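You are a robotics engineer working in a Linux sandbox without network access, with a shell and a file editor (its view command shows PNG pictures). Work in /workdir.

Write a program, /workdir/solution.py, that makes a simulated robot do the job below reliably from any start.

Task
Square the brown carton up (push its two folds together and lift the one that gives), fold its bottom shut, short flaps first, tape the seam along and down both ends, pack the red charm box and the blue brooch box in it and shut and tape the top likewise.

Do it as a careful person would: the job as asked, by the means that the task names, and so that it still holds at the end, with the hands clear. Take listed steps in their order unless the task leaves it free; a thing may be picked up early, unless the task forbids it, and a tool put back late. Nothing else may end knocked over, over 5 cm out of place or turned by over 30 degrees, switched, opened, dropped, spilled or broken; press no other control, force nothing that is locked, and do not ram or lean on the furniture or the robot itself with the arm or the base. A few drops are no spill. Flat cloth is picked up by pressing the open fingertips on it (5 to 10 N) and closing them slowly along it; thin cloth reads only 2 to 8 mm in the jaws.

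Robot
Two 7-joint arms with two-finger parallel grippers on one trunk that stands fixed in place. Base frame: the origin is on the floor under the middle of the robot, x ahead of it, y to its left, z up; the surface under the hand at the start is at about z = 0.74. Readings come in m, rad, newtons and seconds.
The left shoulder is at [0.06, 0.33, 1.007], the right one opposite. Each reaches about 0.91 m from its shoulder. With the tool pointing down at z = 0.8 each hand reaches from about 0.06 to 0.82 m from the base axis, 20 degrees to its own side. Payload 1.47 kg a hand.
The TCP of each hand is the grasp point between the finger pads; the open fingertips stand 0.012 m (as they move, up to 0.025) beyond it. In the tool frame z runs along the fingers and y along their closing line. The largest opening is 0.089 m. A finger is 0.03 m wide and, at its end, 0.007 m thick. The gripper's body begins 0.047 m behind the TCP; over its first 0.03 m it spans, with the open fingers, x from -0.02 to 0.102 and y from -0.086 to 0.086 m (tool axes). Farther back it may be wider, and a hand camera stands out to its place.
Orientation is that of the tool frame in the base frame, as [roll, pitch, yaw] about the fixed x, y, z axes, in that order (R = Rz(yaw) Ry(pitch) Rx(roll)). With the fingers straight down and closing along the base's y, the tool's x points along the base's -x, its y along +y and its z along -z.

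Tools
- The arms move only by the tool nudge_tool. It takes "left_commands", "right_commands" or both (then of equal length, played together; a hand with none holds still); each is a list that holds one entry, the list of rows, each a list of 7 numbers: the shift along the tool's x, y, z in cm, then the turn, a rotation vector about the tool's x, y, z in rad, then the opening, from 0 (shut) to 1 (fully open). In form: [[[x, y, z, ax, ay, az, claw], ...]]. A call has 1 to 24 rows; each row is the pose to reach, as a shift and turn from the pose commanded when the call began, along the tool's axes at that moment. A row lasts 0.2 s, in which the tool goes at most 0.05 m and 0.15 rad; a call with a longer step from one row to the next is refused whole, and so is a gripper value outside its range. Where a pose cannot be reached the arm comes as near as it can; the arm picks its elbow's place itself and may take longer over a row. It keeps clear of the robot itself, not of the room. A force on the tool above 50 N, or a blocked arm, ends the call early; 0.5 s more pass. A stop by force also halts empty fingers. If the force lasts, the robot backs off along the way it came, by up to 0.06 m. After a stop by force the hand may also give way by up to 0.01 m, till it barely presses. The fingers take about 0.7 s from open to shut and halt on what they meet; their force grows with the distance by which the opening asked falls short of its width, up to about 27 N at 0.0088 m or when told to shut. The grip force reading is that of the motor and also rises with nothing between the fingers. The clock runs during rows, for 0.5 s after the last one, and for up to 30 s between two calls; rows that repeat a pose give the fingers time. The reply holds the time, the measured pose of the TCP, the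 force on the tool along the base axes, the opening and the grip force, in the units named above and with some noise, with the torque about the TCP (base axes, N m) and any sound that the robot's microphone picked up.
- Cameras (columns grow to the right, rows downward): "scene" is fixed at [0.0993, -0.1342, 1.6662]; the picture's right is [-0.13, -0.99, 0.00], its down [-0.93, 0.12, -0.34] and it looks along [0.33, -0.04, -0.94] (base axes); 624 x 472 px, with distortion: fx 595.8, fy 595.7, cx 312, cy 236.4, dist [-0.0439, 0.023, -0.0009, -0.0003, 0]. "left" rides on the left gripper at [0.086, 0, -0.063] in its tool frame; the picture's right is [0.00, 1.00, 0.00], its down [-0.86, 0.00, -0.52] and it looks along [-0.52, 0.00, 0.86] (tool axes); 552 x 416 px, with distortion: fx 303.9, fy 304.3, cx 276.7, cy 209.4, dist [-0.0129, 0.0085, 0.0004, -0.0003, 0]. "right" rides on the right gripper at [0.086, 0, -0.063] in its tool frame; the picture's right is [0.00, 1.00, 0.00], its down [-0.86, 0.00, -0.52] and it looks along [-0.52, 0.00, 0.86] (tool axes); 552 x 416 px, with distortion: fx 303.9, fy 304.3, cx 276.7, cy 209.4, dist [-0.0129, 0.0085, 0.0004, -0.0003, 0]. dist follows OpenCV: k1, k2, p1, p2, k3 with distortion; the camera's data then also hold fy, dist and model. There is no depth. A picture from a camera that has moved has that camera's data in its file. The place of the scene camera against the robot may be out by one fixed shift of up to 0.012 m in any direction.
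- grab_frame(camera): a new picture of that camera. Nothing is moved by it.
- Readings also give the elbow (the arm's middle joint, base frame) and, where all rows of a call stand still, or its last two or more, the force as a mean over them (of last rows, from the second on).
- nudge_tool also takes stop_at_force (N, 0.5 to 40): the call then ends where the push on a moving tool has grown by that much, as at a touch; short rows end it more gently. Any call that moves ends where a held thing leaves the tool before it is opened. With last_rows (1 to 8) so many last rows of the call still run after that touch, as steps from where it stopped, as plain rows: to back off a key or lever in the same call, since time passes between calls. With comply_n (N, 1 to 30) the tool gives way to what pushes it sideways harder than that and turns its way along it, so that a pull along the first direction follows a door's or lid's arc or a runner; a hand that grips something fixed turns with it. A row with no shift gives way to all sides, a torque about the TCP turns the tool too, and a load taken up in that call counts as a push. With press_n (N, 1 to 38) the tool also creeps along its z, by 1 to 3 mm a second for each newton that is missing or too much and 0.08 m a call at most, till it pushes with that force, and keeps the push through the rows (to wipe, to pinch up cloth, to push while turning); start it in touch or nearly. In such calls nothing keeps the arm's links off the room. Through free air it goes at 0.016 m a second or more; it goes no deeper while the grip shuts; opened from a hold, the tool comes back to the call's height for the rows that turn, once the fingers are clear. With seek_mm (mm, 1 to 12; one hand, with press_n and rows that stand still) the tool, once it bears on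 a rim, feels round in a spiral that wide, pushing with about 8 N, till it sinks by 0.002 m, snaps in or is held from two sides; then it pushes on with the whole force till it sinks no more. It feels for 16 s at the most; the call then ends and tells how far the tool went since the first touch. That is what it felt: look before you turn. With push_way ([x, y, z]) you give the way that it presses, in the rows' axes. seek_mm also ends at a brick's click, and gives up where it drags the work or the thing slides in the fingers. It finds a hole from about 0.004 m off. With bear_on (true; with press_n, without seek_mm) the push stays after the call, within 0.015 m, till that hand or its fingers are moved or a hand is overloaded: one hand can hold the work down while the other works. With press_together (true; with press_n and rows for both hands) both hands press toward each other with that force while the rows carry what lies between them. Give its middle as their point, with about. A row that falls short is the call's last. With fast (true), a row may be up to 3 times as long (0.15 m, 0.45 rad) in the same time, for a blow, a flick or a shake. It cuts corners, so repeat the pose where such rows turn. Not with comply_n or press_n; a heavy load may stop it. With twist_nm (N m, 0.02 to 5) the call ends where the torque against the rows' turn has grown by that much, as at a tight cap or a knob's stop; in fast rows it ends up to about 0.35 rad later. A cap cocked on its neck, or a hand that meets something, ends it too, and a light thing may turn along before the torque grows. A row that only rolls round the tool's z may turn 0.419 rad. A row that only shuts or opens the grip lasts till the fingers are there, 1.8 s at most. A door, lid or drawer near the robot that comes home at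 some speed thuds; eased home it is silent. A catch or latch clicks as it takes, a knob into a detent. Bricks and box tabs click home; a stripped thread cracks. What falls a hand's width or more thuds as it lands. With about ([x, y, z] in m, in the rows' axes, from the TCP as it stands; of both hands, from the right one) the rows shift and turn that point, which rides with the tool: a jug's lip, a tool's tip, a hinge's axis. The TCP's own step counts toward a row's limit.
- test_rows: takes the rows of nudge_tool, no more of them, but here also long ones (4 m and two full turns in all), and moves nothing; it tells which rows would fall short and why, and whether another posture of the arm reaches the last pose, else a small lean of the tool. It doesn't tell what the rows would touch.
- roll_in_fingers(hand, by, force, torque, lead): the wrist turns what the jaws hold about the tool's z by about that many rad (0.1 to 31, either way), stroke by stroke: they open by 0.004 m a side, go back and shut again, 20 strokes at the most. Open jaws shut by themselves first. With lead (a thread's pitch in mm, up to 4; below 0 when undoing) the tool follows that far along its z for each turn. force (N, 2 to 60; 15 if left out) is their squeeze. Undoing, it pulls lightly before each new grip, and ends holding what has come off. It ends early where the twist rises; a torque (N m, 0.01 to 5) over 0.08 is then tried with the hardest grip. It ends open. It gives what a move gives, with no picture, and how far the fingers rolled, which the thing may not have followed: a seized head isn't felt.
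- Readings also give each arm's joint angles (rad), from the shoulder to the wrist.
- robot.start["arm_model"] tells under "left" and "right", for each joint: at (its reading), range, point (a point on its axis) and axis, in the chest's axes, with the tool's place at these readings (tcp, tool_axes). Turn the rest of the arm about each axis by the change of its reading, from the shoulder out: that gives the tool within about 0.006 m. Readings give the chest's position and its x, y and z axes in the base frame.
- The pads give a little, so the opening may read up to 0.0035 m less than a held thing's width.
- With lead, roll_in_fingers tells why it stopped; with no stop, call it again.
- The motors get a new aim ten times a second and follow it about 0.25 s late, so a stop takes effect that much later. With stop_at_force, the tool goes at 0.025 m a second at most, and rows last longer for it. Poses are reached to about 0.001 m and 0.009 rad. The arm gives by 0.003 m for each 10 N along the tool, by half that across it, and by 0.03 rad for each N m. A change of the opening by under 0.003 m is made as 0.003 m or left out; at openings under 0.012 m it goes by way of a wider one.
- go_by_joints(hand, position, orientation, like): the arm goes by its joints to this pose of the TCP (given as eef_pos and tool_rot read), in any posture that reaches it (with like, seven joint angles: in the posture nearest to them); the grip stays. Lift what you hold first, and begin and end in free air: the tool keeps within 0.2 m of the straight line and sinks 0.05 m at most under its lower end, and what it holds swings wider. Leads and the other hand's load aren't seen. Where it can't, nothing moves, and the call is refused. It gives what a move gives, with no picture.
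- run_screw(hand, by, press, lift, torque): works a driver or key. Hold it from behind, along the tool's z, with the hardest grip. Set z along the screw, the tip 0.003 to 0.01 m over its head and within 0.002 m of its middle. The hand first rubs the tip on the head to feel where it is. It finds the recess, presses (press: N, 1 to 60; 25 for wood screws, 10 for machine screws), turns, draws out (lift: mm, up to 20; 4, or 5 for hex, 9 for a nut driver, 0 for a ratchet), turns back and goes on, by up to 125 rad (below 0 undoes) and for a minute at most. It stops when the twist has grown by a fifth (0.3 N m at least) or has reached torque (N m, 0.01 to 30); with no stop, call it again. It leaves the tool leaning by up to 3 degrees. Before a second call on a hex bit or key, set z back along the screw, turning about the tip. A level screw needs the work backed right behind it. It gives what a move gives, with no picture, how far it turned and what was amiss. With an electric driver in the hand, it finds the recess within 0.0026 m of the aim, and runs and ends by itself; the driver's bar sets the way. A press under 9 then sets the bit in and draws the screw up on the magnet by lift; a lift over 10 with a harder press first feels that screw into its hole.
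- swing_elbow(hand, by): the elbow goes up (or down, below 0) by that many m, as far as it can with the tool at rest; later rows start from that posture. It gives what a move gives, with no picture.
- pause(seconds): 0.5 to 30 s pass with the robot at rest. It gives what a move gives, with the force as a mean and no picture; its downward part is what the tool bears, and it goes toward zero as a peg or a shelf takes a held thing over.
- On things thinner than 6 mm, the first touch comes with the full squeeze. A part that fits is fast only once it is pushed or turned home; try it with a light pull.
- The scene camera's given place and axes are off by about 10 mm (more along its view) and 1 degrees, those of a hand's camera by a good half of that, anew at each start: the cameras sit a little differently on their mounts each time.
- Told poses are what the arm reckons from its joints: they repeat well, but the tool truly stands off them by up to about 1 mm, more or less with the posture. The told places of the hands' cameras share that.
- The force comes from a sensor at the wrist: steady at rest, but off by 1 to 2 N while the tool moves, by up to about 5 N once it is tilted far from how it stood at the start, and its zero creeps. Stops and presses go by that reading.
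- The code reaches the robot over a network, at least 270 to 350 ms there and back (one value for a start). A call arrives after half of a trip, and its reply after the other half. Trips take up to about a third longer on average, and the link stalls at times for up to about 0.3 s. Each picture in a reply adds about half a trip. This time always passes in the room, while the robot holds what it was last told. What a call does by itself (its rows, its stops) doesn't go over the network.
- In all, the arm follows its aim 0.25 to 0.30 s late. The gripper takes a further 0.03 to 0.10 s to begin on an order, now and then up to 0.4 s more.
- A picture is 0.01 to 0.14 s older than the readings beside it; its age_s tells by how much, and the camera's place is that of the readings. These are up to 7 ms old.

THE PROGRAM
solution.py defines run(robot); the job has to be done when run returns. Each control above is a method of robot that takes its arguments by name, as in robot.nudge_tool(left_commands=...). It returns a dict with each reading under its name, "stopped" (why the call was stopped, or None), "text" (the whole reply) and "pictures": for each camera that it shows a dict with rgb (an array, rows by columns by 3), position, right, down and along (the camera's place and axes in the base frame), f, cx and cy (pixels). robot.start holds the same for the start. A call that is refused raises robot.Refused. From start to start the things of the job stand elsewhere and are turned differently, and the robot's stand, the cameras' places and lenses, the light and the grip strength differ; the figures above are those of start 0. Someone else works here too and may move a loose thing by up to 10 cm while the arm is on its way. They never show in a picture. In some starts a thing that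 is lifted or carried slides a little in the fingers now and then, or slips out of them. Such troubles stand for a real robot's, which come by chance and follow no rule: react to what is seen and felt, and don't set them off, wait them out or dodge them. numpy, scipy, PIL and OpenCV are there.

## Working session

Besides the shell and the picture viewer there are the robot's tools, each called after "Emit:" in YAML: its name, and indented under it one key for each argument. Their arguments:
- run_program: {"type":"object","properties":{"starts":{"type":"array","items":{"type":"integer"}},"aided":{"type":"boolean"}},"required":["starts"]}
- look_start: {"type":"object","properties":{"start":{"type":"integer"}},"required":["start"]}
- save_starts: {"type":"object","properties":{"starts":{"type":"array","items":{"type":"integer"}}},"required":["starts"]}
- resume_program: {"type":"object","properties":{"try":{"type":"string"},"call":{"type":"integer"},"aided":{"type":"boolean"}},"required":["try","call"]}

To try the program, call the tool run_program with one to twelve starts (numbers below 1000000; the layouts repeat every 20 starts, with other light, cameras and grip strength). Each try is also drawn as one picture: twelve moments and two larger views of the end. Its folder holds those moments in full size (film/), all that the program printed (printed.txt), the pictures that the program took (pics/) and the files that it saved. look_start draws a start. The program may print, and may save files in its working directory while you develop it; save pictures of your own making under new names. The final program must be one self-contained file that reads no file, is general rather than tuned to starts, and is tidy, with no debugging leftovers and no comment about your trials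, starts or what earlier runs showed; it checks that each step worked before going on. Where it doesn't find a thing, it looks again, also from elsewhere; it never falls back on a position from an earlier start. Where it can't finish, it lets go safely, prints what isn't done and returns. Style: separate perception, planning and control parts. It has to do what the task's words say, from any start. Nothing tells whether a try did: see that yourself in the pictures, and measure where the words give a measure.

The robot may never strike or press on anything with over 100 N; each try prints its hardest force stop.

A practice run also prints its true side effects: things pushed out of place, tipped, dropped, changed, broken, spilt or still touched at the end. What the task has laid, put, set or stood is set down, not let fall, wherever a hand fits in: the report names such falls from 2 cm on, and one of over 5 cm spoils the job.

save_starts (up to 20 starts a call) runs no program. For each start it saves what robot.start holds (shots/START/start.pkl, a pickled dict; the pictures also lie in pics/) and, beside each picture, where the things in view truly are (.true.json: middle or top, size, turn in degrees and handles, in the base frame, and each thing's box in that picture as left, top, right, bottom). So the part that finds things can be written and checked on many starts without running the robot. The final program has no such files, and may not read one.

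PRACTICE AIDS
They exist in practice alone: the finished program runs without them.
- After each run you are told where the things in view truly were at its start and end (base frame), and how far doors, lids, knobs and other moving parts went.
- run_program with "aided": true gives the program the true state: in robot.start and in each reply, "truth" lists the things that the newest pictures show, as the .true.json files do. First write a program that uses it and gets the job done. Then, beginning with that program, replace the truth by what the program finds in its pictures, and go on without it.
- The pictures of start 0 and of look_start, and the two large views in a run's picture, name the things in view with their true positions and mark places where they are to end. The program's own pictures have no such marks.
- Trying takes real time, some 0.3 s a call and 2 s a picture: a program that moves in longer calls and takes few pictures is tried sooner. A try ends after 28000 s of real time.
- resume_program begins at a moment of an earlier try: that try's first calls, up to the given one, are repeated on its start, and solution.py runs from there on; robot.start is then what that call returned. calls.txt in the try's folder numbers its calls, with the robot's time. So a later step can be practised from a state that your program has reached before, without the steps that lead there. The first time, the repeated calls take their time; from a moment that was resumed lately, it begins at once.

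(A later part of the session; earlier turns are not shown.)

View /workdir/view/a.png

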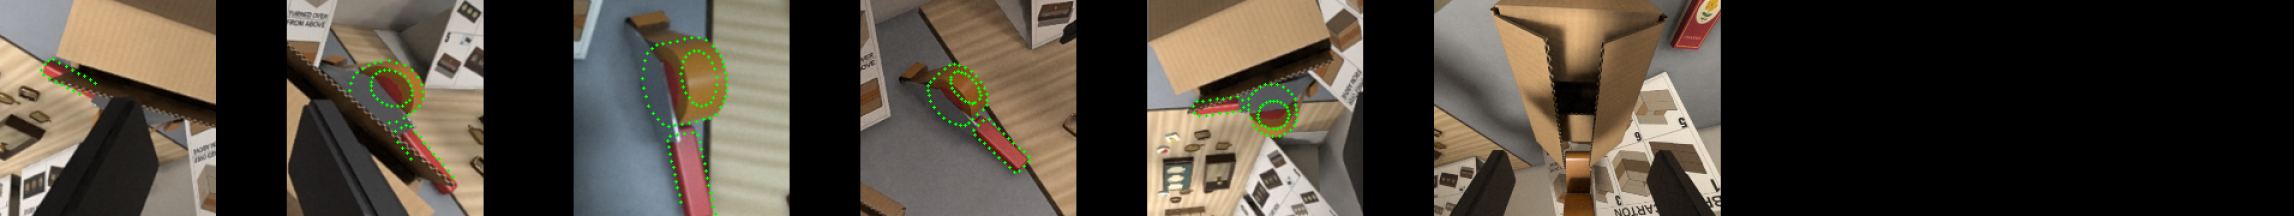

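```bash
cd /workdir && wc -l src/*.py
```

```text
   160 src/10_geometry.py
   128 src/20_robot_model.py
   317 src/25_things.py
   171 src/30_views.py
   245 src/35_finding.py
    68 src/40_watching.py
   166 src/50_motion_planning.py
   243 src/55_skills.py
   264 src/60_tactics.py
   136 src/70_hands.py
    65 src/75_mover.py
   143 src/78_worker.py
    51 src/79_taper.py
   373 src/80_job.py
     2 src/90_run.py
  2532 total
```

```bash
cd /workdir && cat src/80_job.py src/90_run.py
```

```text
# ======================================================================================
# The job
# ======================================================================================

ATTEMPTS = 5
SQUARE_ENOUGH, SHORT_FOLDED, LONG_FOLDED, SHUT = 72, 55, 27, 80


def gun_is_safe(tool_axes):
    """The palm props the gun only while the side that lay uppermost does not turn down."""
    return (tool_axes @ GUN_GRASP.R[2])[..., 2] > -0.3


class Held(NamedTuple):
    """A thing as it lay, and the pose on it at which the tool took it."""
    thing: Thing
    grasp: Pose


class Bench:
    """Keeps track of where things are, and brings the hands to them."""

    def __init__(self, robot):
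        self.hands = Hands(robot)
        self.planner = Planner(self.hands.arms)
        self.eyes, self.mover, self.worker = Eyes(self.hands), Mover(self.hands, self.planner), Worker(self.hands)
        self.world, self.rounds = None, 0
        self.views, self.rivals, self.held, self.lost = [], [], {}, {}

    @property
    def carton(self):
        return self.world.things["carton"]

    @property
    def tactics(self):
        return Tactics(self.planner, self.world)

    def adopt(self, world):
        self.world, self.mover.blocks, self.mover.middle = world, world.blocks, world.middle

    def expect(self, carton, *rivals):
        """Note the state that the carton should be in, and others that it may be in instead."""
        self.world.things["carton"], self.rivals = carton, list(rivals)

    def in_hand(self, side):
        thing, grasp = self.held[side]
        return replace(thing, pose=self.hands.pose(side).carry(grasp.inverse()))

    def look(self, *cameras):
        hiding = [block for side in self.held for block in self.in_hand(side).blocks()]
        return [view.without(hiding) for view in self.eyes.look(*cameras)]

    def tour(self):
        """Bring the free hands' cameras to one viewpoint after another, a little elsewhere each time round."""
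        shift = 0.05 * heading(110 * self.rounds) * bool(self.rounds)
        self.rounds += 1
        self.mover.stand_by()
        for side in [side for side in SIDES if side not in self.held]:
            out = self.hands.arms[side].mirror
            y = out * 0.25 - 0.1
            for eye, target, rolls in (((0.33, y, 1.2), (0.62, -0.12, TABLE), (150, 180, 210)),
                                       ((0.38, y - out * 0.22, 1.22), (0.62, out * 0.1 - 0.1, TABLE), (90, -90)),
                                       ((0.36, y - out * 0.05, 1.19), (0.7, -0.12, 0.8), (0,)),
                                       ((0.42, y, 1.28), (0.48, y - out * 0.06, TABLE), (0,))):
                if self.mover.point_camera(side, eye + shift, vec(*target), rolls):
                    yield side
            self.mover.stand_by(side)
        yield from ("scene", *SIDES)

    def survey(self):
        """Look at the table from many places, which also tells how the cameras sit."""
        self.views = [self.hands.picture(camera) for camera in self.tour()]
        self.eyes.calibrate(self.views)
        self.adopt(first_world(self.views))

    def update(self, sought=()):
        """Take over what the latest views show; returns the names of the things that they do."""
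        seen = set()
        for name, thing in {**self.world.things, **self.lost}.items():
            guesses = [thing, *self.rivals] if name == "carton" else [thing]
            sighting = follow_up(self.views, self.world, guesses, name in sought or name in self.lost)
            if believed(sighting):
                self.world.things[name] = sighting.thing
                self.lost.pop(name, None)
                seen.add(name)
        return seen

    def review(self, *wanted):
        """Stand back and see where everything is; look from other places for the carton and what else is wanted."""
        self.mover.stand_by()
        self.views = self.look()
        missing = {"carton", *wanted} - self.update()
        if missing:
            self.views = [view for camera in self.tour() for view in self.look(camera)]
            missing -= self.update(missing)
        if missing:
            raise Setback(f"the {missing.pop()} was not found")
        self.rivals = []

    def approach(self, name, planning):
        """Bring the hands over a thing that is still where it was seen; returns the plan and its paths."""
        if name in self.lost:
            self.review(name)
        plan, confirmed = None, False
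        for _ in range(ATTEMPTS):
            thing = self.world.things[name]
            plan = plan if confirmed else planning(thing)
            if not plan:
                raise Cramped(f"the hands have no room at the {name}")
            self.mover.begin(plan, thing)
            views = unhidden(self.look("scene", *plan.tracks), self.world, thing)
            sighting = refine(views, thing)
            clear = believed(sighting) or confirmed and sighting.support > 0.6 * ENOUGH_SUPPORT[name]
            if clear and sighting.thing.distance(thing) < (0.02 if confirmed else 0.01):
                thing = self.world.things[name] = refine(views + unhidden(self.views, self.world, thing), thing).thing
                paths = plan.paths(thing)
                self.worker.play(paths, "hover")
                return plan, paths
            self.review(name)
            confirmed = self.world.things[name].distance(thing) < 0.005
        raise Setback(f"the {name} does not keep still")

    def work_on_carton(self, planning, action, outcomes=None):
        """Do something to the carton and see what has become of it; outcomes gives its likely states."""
        plan, paths = self.approach("carton", planning)
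        self.expect(*(outcomes(self.carton) if outcomes else [plan.goal]), self.carton)
        action(paths)
        self.review()

    def pick_up(self, name, planning, grasp, width, load):
        paths = self.approach(name, planning)[1]
        side, = paths
        self.worker.grasp(paths, width)
        self.hands.load[side], self.held[side] = load, Held(self.world.things.pop(name), grasp)
        self.worker.play(paths, "lift", step=0.012)

    def present_grasp(self, side):
        """The tool's pose on the thing that it holds, which may have slid in the fingers."""
        if not self.hands.holds(side):
            raise Setback("the hand lost what it held")
        grasp = self.held[side].grasp
        sighting = refine_held(self.eyes.look(side), self.in_hand(side), grasp.p)
        if sighting.support < 0.3:
            return grasp
        return sighting.thing.pose.inverse().carry(self.hands.pose(side)).gripping(grasp.grip)

    def put_down(self, side, there, open_grip):
        plan = self.tactics.put_back(there, side, self.held[side].grasp, open_grip)
        if not plan:
            raise Setback(f"the place for the {there.name} is out of reach")
        self.mover.begin(plan, there)
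        self.worker.set_down({side: putting_back(there, self.present_grasp(side), open_grip)})
        self.let_go(side)
        self.world.things[there.name] = there
        self.review(there.name)

    def let_go(self, side):
        self.hands.load[side], self.mover.allowed[side] = NO_LOAD, None
        return self.held.pop(side).thing

    def recover(self):
        """After a setback, get clear and see how things stand."""
        for side in [side for side in self.held if not self.hands.holds(side)]:
            thing = self.let_go(side)
            self.lost[thing.name] = thing
        if self.world:
            self.worker.withdraw(self.carton)
            self.review()


class Job(Bench):
    """Each step looks, plans, acts and checks; after a Setback it can be run again."""

    def __init__(self, robot):
        super().__init__(robot)
        self.gun_home, self.berth_way, self.packed, self.rips = None, None, {}, Counter()

    def square(self):
        for limit in (EASY, HARD, HARD):
            if self.carton.skew < 10 and worst([self.tactics.square(self.carton)]) > limit:
                self.work_on_carton(self.tactics.drag_to_square, self.worker.drag)
        for deepest in OVERFOLD + vec(0, 6, 12):
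            if self.carton.skew < SQUARE_ENOUGH:
                self.work_on_carton(partial(self.tactics.square, deepest=deepest), self.worker.square,
                                    lambda carton: [carton.opened(skew) for skew in (86, 70, 50, 30)])
        if self.carton.skew < SQUARE_ENOUGH:
            raise Setback("the carton is not square")

    def turn_up(self, end):
        def need(carton):
            return [self.tactics.fold_short(carton) if end == BOTTOM else self.tactics.carry(carton, carton, 0.02)]

        for _ in range(6):
            if self.carton.upper_end == end:
                return
            self.work_on_carton(lambda carton: self.tactics.tip_toward(carton, end, need), self.worker.tip)
        raise Setback("the carton did not turn over")

    def make_room(self, need):
        """Carry the carton to where what comes next is easy, unless it is so already."""
        lift = 0.005 if self.packed else 0.02
        for limit in (EASY, HARD):
            if worst(need(self.carton)) > limit:
                self.work_on_carton(lambda carton: self.tactics.carry_for(carton, need, lift), self.worker.carry)

    def fold_short(self, end):
        self.turn_up(end)
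        for deepest in SHORT_FOLD + vec(0, 10):
            if self.carton.short_flaps.min() < SHORT_FOLDED:
                if not self.tactics.fold_short(self.carton):
                    self.make_room(lambda carton: [self.tactics.fold_short(carton)])
                self.work_on_carton(partial(self.tactics.fold_short, deepest=deepest), self.worker.fold_short,
                                    lambda carton: [carton.folded(angle) for angle in (SHORT_REST, SHORT_REST / 2)])
        if self.carton.short_flaps.min() < SHORT_FOLDED:
            raise Setback("the short flaps did not stay down")

    def fold_long(self):
        if self.carton.long_flaps.max() < LONG_FOLDED:
            self.make_room(self.tactics.for_taping)
        if self.carton.long_flaps.min() < LONG_FOLDED:
            self.work_on_carton(self.tactics.fold_long, self.worker.fold_long, lambda carton: [
                carton.folded(90, angles) for angles in (LONG_REST, (LONG_REST, 0), (0, LONG_REST))])
        if self.carton.long_flaps.min() < LONG_FOLDED:
            raise Setback("the long flaps did not fold")

    def take_gun(self):
        if not self.held:
            self.pick_up("tape gun", self.tactics.take_gun, GUN_GRASP, HANDLE_HIGH[1] - HANDLE_LOW[1], gun_load(GUN_GRASP))
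        self.gun_home = self.gun_home or self.held["right"].thing
        self.mover.allowed["right"] = gun_is_safe

    def tape(self):
        self.take_gun()
        plans = self.tactics.tape(self.carton)
        if not plans:
            raise Setback("the seam is out of the gun's reach")
        rolling, shut, steady = plans
        self.mover.begin(rolling, self.carton)
        self.mover.begin(shut, self.carton)
        views = self.look("scene", "left")
        sighting = refine(views, self.carton)
        if sighting.support < 0.4 or sighting.thing.distance(self.carton) > 0.015:
            raise Setback("the carton has moved")
        self.expect(refine(views + self.views, self.carton).thing)
        grasp, (direction,) = self.present_grasp("right"), rolling.tracks["right"].choice
        if norm(grasp.inverse().p - GUN_GRASP.inverse().p) > 0.04:
            self.mover.stand_by("left")
            self.put_down("right", self.gun_home, 0.55)
            raise Setback("the gun had slid in the fingers")
        taper = Taper(self.worker, taping(self.carton, grasp, direction), direction, self.rips)
        self.expect(self.carton.folded(90, 90), self.carton.folded(90, LONG_REST))
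        with self.worker.holding(shut.paths(self.carton)):
            taper.start()
        self.mover.stand_by("left")
        taper.cross()
        self.mover.begin(steady, self.carton)
        with self.worker.holding(steady.paths(self.carton)):
            taper.finish()
        self.review()
        if self.carton.long_flaps.min() < SHUT or self.tape_is_missing():
            raise Setback("the tape does not cover the seam and both ends")
        self.expect(self.carton.sealed())

    def tape_is_missing(self):
        """An end that the pictures leave in doubt is looked at from close by; out of reach, the sound has to tell."""
        carton = self.carton
        for end in BOTH_WAYS:
            wall = level_frame(carton, carton.lid_height - 0.03, end).carry(Pose(X * HALF_LENGTH, np.eye(3)))
            eyes = [wall.points(vec(x, y, z)) for x, z in ((0.17, 0.22), (0.11, 0.2), (0.12, 0.27)) for y in (0, 0.1, -0.1)]
            if not all(tape_shown(self.views, carton, end)):
                if any(self.mover.point_camera("left", eye, wall.p) for eye in eyes):
                    self.views += self.look("left")
        self.mover.stand_by()
        shown = {end: tape_shown(self.views, carton, end) for end in (0, *BOTH_WAYS)}
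        return (any(False in stretches for stretches in shown.values())
                or any(None in shown[end] and self.rips[end] < len(shown[end]) for end in BOTH_WAYS))

    def put_gun_back(self):
        if not self.held:
            self.review("tape gun")
        if self.held or self.world.things["tape gun"].distance(self.gun_home) > 0.03:
            self.take_gun()
            self.put_down("right", self.gun_home, 0.55)
        self.gun_home = None

    def take_box(self, box):
        if not self.held:
            self.pick_up(box.name, self.tactics.take_box, box_grasp(box), 2 * box.half[1], box_load(box, box_grasp(box)))
        return next(iter(self.held))

    def clear_table(self):
        """Put the box that is most in the way further off."""
        for box in sorted(self.world.boxes, key=lambda box: box.blocks()[0].distance(self.world.middle)):
            take = self.tactics.take_box(box)
            there = take and self.tactics.out_of_the_way(box, *take.tracks)
            if there:
                return self.put_down(self.take_box(box), there, 1.0)

    def prepare_packing(self):
        self.make_room(self.tactics.for_packing)
        plans = self.tactics.for_packing(self.carton)
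        if worst(plans) == np.inf:
            raise Cramped("the carton cannot be packed where it stands")
        self.berth_way, = (track.choice for track in plans[0].tracks.values())

    def is_inside(self, box):
        """Look into the carton for a box, from right above it if it does not show at once."""
        if shows_inside(self.views, self.carton, box):
            return True
        for side in SIDES:
            if self.mover.point_camera(side, at_height(self.carton.pose.p, TABLE + 0.4), self.carton.pose.p):
                return shows_inside(self.look(side), self.carton, box)
        return False

    def pack(self, colour):
        box = Box.lying(colour)
        if box.name not in self.lost or not self.is_inside(box):
            side = self.take_box(box)
            self.approach("carton", lambda carton: self.tactics.pack(carton, box, box_grasp(box), side, [self.berth_way]))
            self.worker.set_down({side: packing(self.carton, box, self.present_grasp(side), *self.berth_way)})
            lay = self.let_go(side)
            self.review()
            if not self.is_inside(box):
                self.lost[box.name] = lay
                raise Setback(f"the {box.name} is not in the carton")
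        self.packed[box.name] = self.lost.pop(box.name, box)
        self.mover.stand_by()

    def steps(self):
        def closing(name, end):
            return [(f"fold the {name}'s short flaps", partial(self.fold_short, end)),
                    (f"fold the {name}'s long flaps", self.fold_long), ("take the tape gun", self.take_gun),
                    (f"tape the {name}", self.tape), ("put the tape gun back", self.put_gun_back)]

        return [("find the things", self.survey), ("square the carton up", self.square),
                ("turn its bottom up", partial(self.turn_up, BOTTOM)), *closing("bottom", BOTTOM),
                ("turn its top up", partial(self.turn_up, TOP)), ("set it ready for packing", self.prepare_packing),
                ("pack the red box", partial(self.pack, "red")), ("pack the blue box", partial(self.pack, "blue")),
                *closing("top", TOP)]

    def attempt(self, name, step):
        """Try a step till it works; tells whether it did."""
        trouble = None
        for _ in range(ATTEMPTS):
            try:
                if trouble:
                    self.recover()
                if isinstance(trouble, Cramped) and not self.held:
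                    self.clear_table()
                step()
                return True
            except (Setback, self.hands.robot.Refused) as setback:
                trouble = setback
                print(f"Could not {name} yet: {setback}")
        return False

    def give_up(self):
        """Put down what is held and get clear."""
        with suppress(Setback, self.hands.robot.Refused):
            self.recover()
        for side, held in list(self.held.items()):
            with suppress(Setback, self.hands.robot.Refused):
                self.put_down(side, held.thing, 0.8)

    def do(self):
        steps = self.steps()
        while steps and self.attempt(*steps[0]):
            del steps[0]
        if steps:
            self.give_up()
            print("Not done:", "; ".join(name for name, _ in steps))


def run(robot):
    Job(robot).do()
```

```bash
cd /workdir && cat src/10_geometry.py src/20_robot_model.py
```

```text
"""Square up a flat carton, close and tape its bottom, pack two boxes in it, close and tape its top.

Parts: geometry and models, perception, planning, control, and the job that ties them together.
Lengths are in metres, forces in newtons, joint angles in radians and all other angles in degrees.
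"""
import itertools
import re
from collections import Counter
from contextlib import contextmanager, suppress
from copy import copy
from dataclasses import dataclass, field, replace
from functools import cache, partial
from typing import Callable, NamedTuple

import cv2
import numpy as np
from scipy.optimize import least_squares
from scipy.spatial import cKDTree
from scipy.spatial.transform import Rotation

# ======================================================================================
# Geometry
# ======================================================================================

X, Y, UP = np.eye(3)
SIDES = ("left", "right")


class Setback(Exception):
    """A step could not be planned or did not work."""


class Cramped(Setback):
    """There is no room for the hands to do a step."""


def vec(*values):
    return np.array(values, float)


def norm(v):
    return np.linalg.norm(v, axis=-1)


def unit(v):
    v = np.asarray(v, float)
    return v / np.maximum(norm(v), 1e-12)[..., None]


def cos(degrees):
    return np.cos(np.radians(degrees))


def sin(degrees):
    return np.sin(np.radians(degrees))


def wrap(degrees, period=360.0):
    return (degrees + period / 2) % period - period / 2


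def heading(yaw):
    return vec(cos(yaw), sin(yaw), 0.0)


def bearing(v):
    return float(np.degrees(np.arctan2(v[1], v[0])))


def at_height(point, z):
    return vec(point[0], point[1], z)


def turn(axis, degrees):
    x, y, z = unit(axis)
    k = np.array([[0, -z, y], [z, 0, -x], [-y, x, 0]])
    return np.eye(3) + sin(degrees) * k + (1 - cos(degrees)) * k @ k


def from_rotvec(w):
    return turn(w, np.degrees(norm(w)))


def to_rotvec(R):
    """Rotation vectors of rotation matrices that turn by less than half a turn."""
    s = 0.5 * np.stack([R[..., 2, 1] - R[..., 1, 2], R[..., 0, 2] - R[..., 2, 0],
                        R[..., 1, 0] - R[..., 0, 1]], -1)
    return unit(s) * np.arctan2(norm(s), (np.trace(R, axis1=-2, axis2=-1) - 1) / 2)[..., None]


def swing_onto(a, b):
    """The least rotation that takes one unit vector to another."""
    return turn(np.cross(a, b), np.degrees(np.arctan2(norm(np.cross(a, b)), a @ b)))


def frame(z, x):
    """Right-handed axes with the given z and an x as near as can be to the given one."""
    z = unit(z)
    x = unit(x - z * (x @ z))
    return np.column_stack([x, np.cross(z, x), z])


def leaning(toward, degrees):
    """The downward direction, swung by an angle toward a level direction."""
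    return -UP * cos(degrees) + toward * sin(degrees)


def other(side):
    return SIDES[1 - SIDES.index(side)]


class Pose(NamedTuple):
    """Place and axes of a tool or thing; grip is a tool's opening from 0 to 1."""
    p: np.ndarray
    R: np.ndarray
    grip: float = 0.0

    def shifted(self, by):
        return Pose(self.p + by, self.R, self.grip)

    def gripping(self, grip):
        return Pose(self.p, self.R, grip)

    def toward(self, goal, t):
        R = self.R @ from_rotvec(to_rotvec(self.R.T @ goal.R) * t)
        return Pose(self.p + (goal.p - self.p) * t, R, self.grip + (goal.grip - self.grip) * t)

    def carry(self, local):
        """A pose given in this frame, in the base frame."""
        return Pose(self.p + self.R @ local.p, self.R @ local.R, local.grip)

    def inverse(self):
        return Pose(-self.R.T @ self.p, self.R.T)

    def points(self, local):
        return self.p + local @ self.R.T


CUBE = np.array(list(itertools.product((-1.0, 1.0), repeat=3)))


class Block(NamedTuple):
    """An oriented box."""
    centre: np.ndarray
    axes: np.ndarray
    half: np.ndarray

    @classmethod
    def between(cls, low, high, pose=Pose(np.zeros(3), np.eye(3))):
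        low, high = np.asarray(low, float), np.asarray(high, float)
        return cls(pose.points((low + high) / 2), pose.R, (high - low) / 2)

    def corners(self):
        return self.centre + (CUBE * self.half) @ self.axes.T

    def distance(self, points):
        d = np.abs((points - self.centre) @ self.axes) - self.half
        return norm(np.maximum(d, 0)) + np.minimum(d.max(-1), 0)


# ======================================================================================
# Model of the robot
# ======================================================================================

JAW_SPAN = 0.0888
FINGER_HALF_WIDTH = 0.015
FINGER_THICKNESS = 0.007
CAMERA_MOUNT = Pose(vec(0.086, 0.0, -0.063), frame(vec(-0.516, 0.0, 0.8566), vec(0.0, 1.0, 0.0)))


def finger_reach(grip):
    """How far the fingertips stand beyond the TCP."""
    return np.sqrt(0.055 ** 2 - (0.0445 * grip - 0.009) ** 2) - 0.030


def tip_at(point, R, grip=0.0):
    """The tool pose that has the middle between the fingertips at a point."""
    return Pose(point - R[:, 2] * finger_reach(grip), R, grip)


def touching(point, normal, R, grip=0.0):
    """The tool pose whose fingertips just touch a surface, given its outward normal."""
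    half = vec(FINGER_HALF_WIDTH, FINGER_THICKNESS + grip * JAW_SPAN / 2)
    return tip_at(point + normal * (half @ np.abs(normal @ R[:, :2])), R, grip)


def hand_spheres(grip):
    """Rows of x, y, z and radius in the tool frame; the last six are the fingers."""
    jaw, tip = grip * JAW_SPAN / 2, finger_reach(grip) - 0.007
    knuckle = np.interp(grip, (0.0, 0.62, 1.0), (0.038, 0.062, 0.073))
    rows = [(0, 0, -0.195, 0.044), (0, 0, -0.152, 0.048), (-0.036, 0, -0.107, 0.030),
            (0.090, 0, -0.083, 0.026), (0.055, 0, -0.110, 0.016)]
    for s in (-1, 1):
        rows += [(0, s * 0.020, -0.115, 0.037), (0, s * 0.025, -0.073, 0.033), (0, s * knuckle, -0.057, 0.016)]
    for s in (-1, 1):
        rows += [(0, s * (jaw + 0.006), tip - 0.030, 0.016),
                 (0.009, s * (jaw + 0.002), tip, 0.007), (-0.009, s * (jaw + 0.002), tip, 0.007)]
    return np.array(rows)


class Arm:
    """Kinematics and a hull of spheres for one arm; all methods work on batches of postures."""

    REST = vec(0.0, 0.0, 0.0, 2.0, 0.0, 1.0, 0.0)
    SPREAD = vec(0.8, 0.55, 0.7, 0.65, 1.1, 0.8, 0.0)
    # Spheres round the links: joint, shifts along two joints' axes (mirrored for the right arm), radius.
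    LINKS = ((1, 1, 0.020, 0, 0.000, 0.065), (1, 1, 0.000, 0, 0.180, 0.070), (1, 1, -0.060, 2, 0.000, 0.060),
             (1, 1, -0.060, 2, -0.090, 0.055), (1, 1, -0.020, 2, -0.170, 0.058), (1, 1, 0.000, 2, -0.240, 0.055),
             (3, 3, 0.040, 4, 0.000, 0.060), (3, 3, -0.040, 4, 0.000, 0.060), (4, 4, 0.290, 5, 0.000, 0.062),
             (4, 4, 0.230, 5, 0.000, 0.055), (4, 4, 0.170, 5, 0.015, 0.055), (4, 4, 0.110, 5, 0.070, 0.040),
             (4, 4, 0.050, 5, 0.080, 0.040), (4, 4, 0.000, 5, 0.045, 0.050), (4, 4, 0.000, 5, -0.020, 0.050),
             (6, 6, 0.090, 5, 0.000, 0.055))
    TRUNK, WRIST = 5, 13

    def __init__(self, model, chest):
        self.zero = np.array(model["at"], float)
        self.limits = np.array(model["range"], float)
        self.pivots = chest.points(np.array(model["point"], float))
        self.axes = unit(np.array(model["axis"], float) @ chest.R.T)
        tool_axes = Rotation.from_matrix(np.array(model["tool_axes"]).T).as_matrix()
        self.tool = chest.carry(Pose(np.array(model["tcp"], float), tool_axes))
        self.skews = np.array([np.cross(np.eye(3), a) for a in self.axes])
        self.shoulder = self.pivots[1]
        self.pedestal = Block(self.shoulder - UP * 0.1, np.eye(3), vec(0.09, 0.11, 0.19))
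        self.mirror = np.sign(self.shoulder[1])
        self.link_mix = np.zeros((len(self.LINKS), 14))
        for mix, (joint, first, along_first, second, along_second, _) in zip(self.link_mix, self.LINKS):
            mix[[joint, 7 + first, 7 + second]] = 1, along_first * self.mirror, along_second * self.mirror
        self.link_radii = np.array([link[-1] for link in self.LINKS])
        self.roll_sign = np.sign(self.axes[6] @ self.tool.R[:, 2])
        samples = self.within_limits(self.REST + self.SPREAD * np.random.default_rng(0).normal(size=(40000, 7)))
        p, R, _, _ = self.forward(samples)
        self.samples, self.sample_axes, self.index = samples, R, cKDTree(self.signature(p, R))

    @staticmethod
    def signature(p, R):
        return np.concatenate([p - 0.2 * R[..., 2], 0.2 * R[..., 2]], -1)

    def within_limits(self, q):
        return np.clip(q, self.limits[:, 0] + 0.04, self.limits[:, 1] - 0.04)

    def leeway(self, q):
        """Distance from the nearest joint limit."""
        return np.minimum(q - self.limits[:, 0], self.limits[:, 1] - q).min(-1)

    def forward(self, q):
        """TCP, tool axes, joint points and joint axes."""
        R, t, points, axes = np.eye(3), np.zeros(q.shape[:-1] + (3,)), [], []
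        s, c = np.sin(q - self.zero)[..., None, None], 1 - np.cos(q - self.zero)[..., None, None]
        for i, k in enumerate(self.skews):
            points.append(R @ self.pivots[i] + t)
            R = R @ (np.eye(3) + s[..., i, :, :] * k + c[..., i, :, :] * (k @ k))
            axes.append(R @ self.axes[i])
            t = points[-1] - R @ self.pivots[i]
        return R @ self.tool.p + t, R @ self.tool.R, np.stack(points, -2), np.stack(axes, -2)

    def pose(self, q, grip=0.0):
        return Pose(*self.forward(q)[:2], grip)

    def seeds(self, p, R, count):
        """For each tool pose, some postures that nearly reach it."""
        nearest = self.index.query(self.signature(p, R), count)[1].reshape(len(p), count)
        q, wanted = self.samples[nearest], R[:, None, :, 0]
        x, y = self.sample_axes[nearest][..., 0], self.sample_axes[nearest][..., 1]
        q[..., 6] = self.roll_sign * np.arctan2((wanted * y).sum(-1), (wanted * x).sum(-1))
        return self.within_limits(q)

    def solve(self, p, R, q, steps, relax=0.0):
        """Least-motion inverse kinematics from q; returns the postures and what they miss by."""
        for step in range(steps + 1):
            tcp, axes, points, spins = self.forward(q)
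            error = np.concatenate([p - tcp, 0.3 * to_rotvec(R @ axes.swapaxes(-1, -2))], -1)
            if step == steps:
                return q, norm(error)
            Jt = np.concatenate([np.cross(spins, tcp[..., None, :] - points), 0.3 * spins], -1)
            J = Jt.swapaxes(-1, -2)
            drift = ((self.REST - q) * relax * (step < steps - 3))[..., None]
            change = (drift + Jt @ np.linalg.solve(J @ Jt + 1e-4 * np.eye(6), error[..., None] - J @ drift))[..., 0]
            q = self.within_limits(q + change / np.maximum(1, np.abs(change).max(-1, keepdims=True) / 0.5))

    def hull(self, q, hand):
        """Centres and radii of the spheres round the links and, given in the tool frame, the hand."""
        tcp, R, points, axes = self.forward(q)
        links = self.link_mix @ np.concatenate([points, axes], -2)
        tool = tcp[..., None, :] + hand[..., :3] @ R.swapaxes(-1, -2)
        return np.concatenate([links, tool], -2), np.r_[self.link_radii, hand.reshape(-1, *hand.shape[-2:])[0, :, 3]]
```

```bash
cd /workdir && cat src/25_things.py
```

```text
# ======================================================================================
# Models of the things
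# ======================================================================================

TABLE = 0.74
BOARD = 0.0035
HALF_LENGTH, HALF_WIDTH = 0.105, 0.075
LONG_HINGE, SHORT_HINGE, FLAP = 0.0504, 0.0464, 0.0766
BOTTOM, TOP = -1, 1
FLAT_SKEW = 2.0
ROLLER, ROLL_CENTRE, ROLL_RADIUS, GUN_HALF_WIDTH = 0.012, vec(-0.105, 0.058, 0.0), 0.055, 0.029
HANDLE_LOW, HANDLE_HIGH = vec(-0.295, 0.022, -0.016), vec(-0.175, 0.044, 0.016)
BOX_SIZES = {"red": vec(0.120, 0.052, 0.030), "blue": vec(0.085, 0.055, 0.034)}
LEAFLET_SIZE = vec(0.195, 0.42, 0.265)
TABLE_DEPTH = 0.62


class Solid(NamedTuple):
    """A convex body of one colour."""
    vertices: np.ndarray
    colour: str


class Mark(NamedTuple):
    """Level points about a thing's middle that show a colour or, with a negative weight, do not."""
    colour: str
    z: float
    points: np.ndarray
    weight: float


def rectangle(half_x, half_y, count=6):
    t = np.linspace(-1, 1, count, endpoint=False)
    side = np.c_[t, np.ones(count)]
    return np.r_[side, -side, side[:, ::-1] * (1, -1), side[:, ::-1] * (-1, 1)] * (half_x, half_y)


def circle(centre, radius, count=24):
    angles = np.arange(count) * 360 / count
    return centre + radius * np.c_[cos(angles), sin(angles), np.zeros(count)]


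@dataclass(frozen=True)
class Thing:
    """Something that lies on the table."""
    pose: Pose

    @property
    def yaw(self):
        return bearing(self.pose.R[:, 0])

    def moved(self, dx, dy, by):
        return replace(self, pose=Pose(self.pose.p + vec(dx, dy, 0), turn(UP, by) @ self.pose.R))

    def placed(self, spot, yaw):
        return self.moved(*(spot[:2] - self.pose.p[:2]), yaw - self.yaw)

    def varied(self, x):
        """The thing with the changes that a fit may make; doubts() gives their likely sizes."""
        return self.moved(*x[:3])

    def doubts(self):
        return vec(0.02, 0.02, 8.0)

    def distance(self, other):
        """How far apart two places of the thing are, with a turn counted at an arm of 0.15 m."""
        return norm(self.pose.p[:2] - other.pose.p[:2]) + 0.15 * np.radians(abs(wrap(self.yaw - other.yaw)))


@dataclass(frozen=True)
class Box(Thing):
    """x runs along its length; only its deep lid has the colour."""
    colour: str = "red"

    @classmethod
    def lying(cls, colour):
        return cls(Pose(vec(0, 0, TABLE + BOX_SIZES[colour][2] / 2), np.eye(3)), colour)

    @property
    def name(self):
        return self.colour + " box"

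    @property
    def half(self):
        return BOX_SIZES[self.colour] / 2

    def blocks(self):
        return [Block(self.pose.p, self.pose.R, self.half)]

    def solids(self):
        lid = Block.between(-self.half * (1, 1, 0.2), self.half, self.pose)
        return [Solid(lid.corners(), self.colour)]

    def marks(self):
        z = self.pose.p[2] + self.half[2]
        return [Mark(self.colour, z, rectangle(*self.half[:2] - 0.006), 1.0),
                Mark(self.colour, z, rectangle(*self.half[:2] + 0.012), -0.5)]


@dataclass(frozen=True)
class Gun(Thing):
    """The origin is the middle of the roller; x points to the nose, y to the roll, z along the roller."""
    name = "tape gun"
    SPHERES = np.array([(-0.008, 0.006, 0, 0.030), (-0.045, 0.022, 0, 0.034)]
                       + [(*centre, 0.036) for centre in circle(ROLL_CENTRE, 0.027, 6)]
                       + [(x, 0.033, 0, 0.021) for x in (-0.185, -0.22, -0.255, -0.285)])

    @classmethod
    def lying(cls):
        return cls(Pose(vec(0, 0, TABLE + GUN_HALF_WIDTH), np.eye(3)))

    @property
    def middle(self):
        return self.pose.points(vec(-0.1415, 0.0505, 0))

    def blocks(self):
        z = GUN_HALF_WIDTH
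        roll = [Block(self.pose.points(ROLL_CENTRE), self.pose.R @ turn(UP, a), vec(0.053, 0.022, z))
                for a in (0, 45, 90, 135)]
        return roll + [Block.between((-0.295, 0.021, -z), (-0.16, 0.046, 0.017), self.pose),
                       Block.between((-0.07, -0.012, -z), (0.012, 0.04, z), self.pose)]

    def solids(self):
        def disc(radius, low, high):
            return self.pose.points(np.concatenate([circle(ROLL_CENTRE + UP * z, radius) for z in (low, high)]))
        return [Solid(disc(ROLL_RADIUS, -0.024, 0.024), "orange"), Solid(disc(0.037, 0.024, 0.025), "red"),
                Solid(Block.between(HANDLE_LOW, HANDLE_HIGH, self.pose).corners(), "red")]

    def marks(self):
        z = self.pose.p[2]
        handle = np.c_[np.linspace(-0.285, -0.185, 12), np.full(12, 0.033)]
        return [Mark("orange", z + 0.024, circle(ROLL_CENTRE, 0.046)[:, :2], 0.4),
                Mark("red", z + 0.024, circle(ROLL_CENTRE, 0.028)[:, :2], 0.2), Mark("red", z + 0.012, handle, 0.4)]


@dataclass(frozen=True)
class Carton(Thing):
    """x runs along the seam and z toward the top flaps; the origin is the middle of the tube.

    skew is the angle between its walls. flaps holds, for the bottom and for the top, how far the
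    short flaps at -x and +x and the long flaps at -y and +y are folded in; taped holds the ends that are sealed.
    """
    skew: float = 90.0
    flaps: dict = field(default_factory=lambda: {BOTTOM: np.zeros(4), TOP: np.zeros(4)})
    taped: tuple = ()
    name = "carton"

    @classmethod
    def flat(cls):
        return cls(Pose(np.zeros(3), frame(vec(0, 1, 0), vec(1, 0, 0))), FLAT_SKEW).settled()

    @property
    def upper_end(self):
        """Which end is up, or 0 while it lies on a wall."""
        return int(np.round(self.pose.R[2, 2]))

    @property
    def yaw(self):
        axes = self.pose.R
        return bearing(axes[:, 0] if abs(axes[2, 0]) < 0.7 else axes[:, 1])

    @property
    def short_flaps(self):
        return self.flaps[self.upper_end][:2]

    @property
    def long_flaps(self):
        return self.flaps[self.upper_end][2:]

    @property
    def floor_height(self):
        return self.pose.p[2] - SHORT_HINGE

    @property
    def lid_height(self):
        return self.pose.p[2] + LONG_HINGE + BOARD

    def panels(self):
        """Corners of the four walls and the eight flaps."""
        along, across = vec(1, 0, 0), vec(cos(self.skew), -sin(self.skew), 0)
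        panels = []
        for index, (middle, edge, hinge) in enumerate(((-along * HALF_LENGTH, across * HALF_WIDTH, SHORT_HINGE),
                                                       (along * HALF_LENGTH, -across * HALF_WIDTH, SHORT_HINGE),
                                                       (across * HALF_WIDTH, along * HALF_LENGTH, LONG_HINGE),
                                                       (-across * HALF_WIDTH, -along * HALF_LENGTH, LONG_HINGE))):
            out = unit(np.cross(edge, UP))
            panels.append(middle + out * BOARD / 2 + CUBE @ np.array([edge, out * BOARD / 2, UP * hinge]))
            for end, angles in self.flaps.items():
                tipward = end * UP * cos(angles[index]) - out * sin(angles[index])
                face = end * UP * sin(angles[index]) + out * cos(angles[index])
                halves = np.array([edge - unit(edge) * 0.002, face * BOARD / 2, tipward * FLAP / 2])
                panels.append(middle + end * UP * hinge + halves[1] + halves[2] + CUBE @ halves)
        return self.pose.points(np.array(panels))

    def skin(self):
        """Points all over its panels."""
        a, b = np.meshgrid(np.linspace(0, 1, 6), np.linspace(0, 1, 3))
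        corners = self.panels()[:, None, :, :]
        first = corners[..., 0, :]
        return (first + a.reshape(-1, 1) * (corners[..., 4, :] - first)
                + b.reshape(-1, 1) * (corners[..., 1, :] - first)).reshape(-1, 3)

    def settled(self):
        """The same, resting on the table with the face that is lowest."""
        normals = np.array([Y, UP, vec(sin(self.skew), cos(self.skew), 0)]) @ self.pose.R.T
        upward = max([*normals, *-normals], key=lambda normal: normal[2])
        level = replace(self, pose=Pose(self.pose.p, swing_onto(upward, UP) @ self.pose.R))
        return replace(level, pose=level.pose.shifted(UP * (TABLE - level.panels()[..., 2].min())))

    def opened(self, skew):
        """The same at another skew, with the wall that it lies on where it is."""
        by = self.pose.R[:, 0] * HALF_WIDTH * (cos(skew) - cos(self.skew))
        return replace(self, skew=skew, pose=self.pose.shifted(by)).settled()

    def folded(self, short=None, long=None):
        """The same with the upper end's short or long flaps at an angle."""
        angles = self.flaps[self.upper_end].copy()
        for which, angle in ((slice(0, 2), short), (slice(2, 4), long)):
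            if angle is not None:
                angles[which] = angle
        return replace(self, flaps={**self.flaps, self.upper_end: angles})

    def sealed(self):
        return replace(self.folded(90, 90), taped=(*self.taped, self.upper_end))

    def tipped(self, axis, by):
        """The same, turned about a level axis, with its lowest point on the table."""
        turned = replace(self, pose=Pose(self.pose.p, turn(axis, by) @ self.pose.R))
        return replace(turned, pose=turned.pose.shifted(UP * (TABLE - turned.panels()[..., 2].min())))

    def level_box(self):
        """Its bounds about its middle, in level axes that turn with its yaw."""
        level = Pose(at_height(self.pose.p, 0), turn(UP, self.yaw))
        corners = level.inverse().points(self.panels().reshape(-1, 3))
        return corners.min(0), corners.max(0), level

    def blocks(self):
        return [Block.between(*self.level_box())]

    def solids(self):
        return [Solid(corners, "tan") for corners in self.panels()]

    def marks(self):
        low, high, _ = self.level_box()
        middle, half = (low + high)[:2] / 2, (high - low)[:2] / 2
        top = high[2]
        if self.upper_end:
            top = self.lid_height if self.long_flaps.min() > 30 else top - 0.005
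        return [Mark("tan", top, middle + rectangle(*half - 0.008)[np.abs(rectangle(1, 1)[:, 1]) > 0.6], 0.6),
                Mark("tan", TABLE + 0.007, middle + rectangle(*half - 0.008), 0.4),
                Mark("tan", top, middle + rectangle(*half + 0.012), -0.6)]

    def varied(self, x):
        carton = replace(self.moved(*x[:3]), skew=self.skew + x[3])
        if self.upper_end:
            return replace(carton, flaps={**self.flaps, self.upper_end: self.flaps[self.upper_end] + x[4:]})
        return carton.settled()

    def doubts(self):
        flaps = []
        if self.upper_end:
            covered = self.long_flaps.max() > 30
            flaps = np.repeat((0.01 if covered else 4.0, 0.01 if self.upper_end in self.taped else 4.0), 2)
        return np.r_[super().doubts(), 0.01 if self.skew < 5 else 1.0 if self.taped else 4.0, flaps]


class Table(NamedTuple):
    """x runs from the near edge away from the robot, y from the right edge to the left."""
    pose: Pose
    width: float

    def inset(self, points):
        """How far inside the top's outline points are."""
        x, y, _ = np.moveaxis(self.pose.inverse().points(points), -1, 0)
        return np.minimum.reduce([x, TABLE_DEPTH - x, y, self.width - y])


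ROBOT_STAND = [Block.between((-0.3, -0.6, 0.0), (0.17, 0.6, TABLE)), Block.between((-0.3, -0.12, 0.0), (-0.04, 0.12, 2.0))]


UNSEEN_ROOM = ROBOT_STAND + [Block.between((0.2, -1.2, 0.0), (1.3, 1.2, 0.86)),
                             Block.between((0.57, -1.2, 0.0), (1.3, 1.2, 1.03))]


class World:
    """The table, what stands around it, and by name the things that lie on it."""

    def __init__(self, table, leaflet):
        self.table, self.things = table, {}
        wall = (TABLE_DEPTH, -2, 0), (2, 2, 3)
        next_table = (-0.15, -2, 0), (1, -0.09, TABLE + 0.06)
        next_leaflet = (0.36, -2, 0), (1, -0.13, TABLE + 0.3)
        self.fixtures = ROBOT_STAND + leaflet + [Block.between(*span, table.pose) for span in (wall, next_table, next_leaflet)]

    def having(self, thing):
        """The same world with a thing at another place."""
        world = copy(self)
        world.things = {**self.things, thing.name: thing}
        return world

    @property
    def middle(self):
        """The middle of the free part of the table."""
        return self.table.pose.points(vec(0.2, self.table.width / 2, TABLE))

    @property
    def boxes(self):
        return [thing for thing in self.things.values() if isinstance(thing, Box)]

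    def blocks(self, *but):
        return self.fixtures + [block for name, thing in self.things.items() if name not in but for block in thing.blocks()]

    def room(self, points, *but):
        """How far clouds of points are from the nearest obstacle."""
        return np.minimum.reduce([block.distance(points).min(-1) for block in self.blocks(*but)])
```

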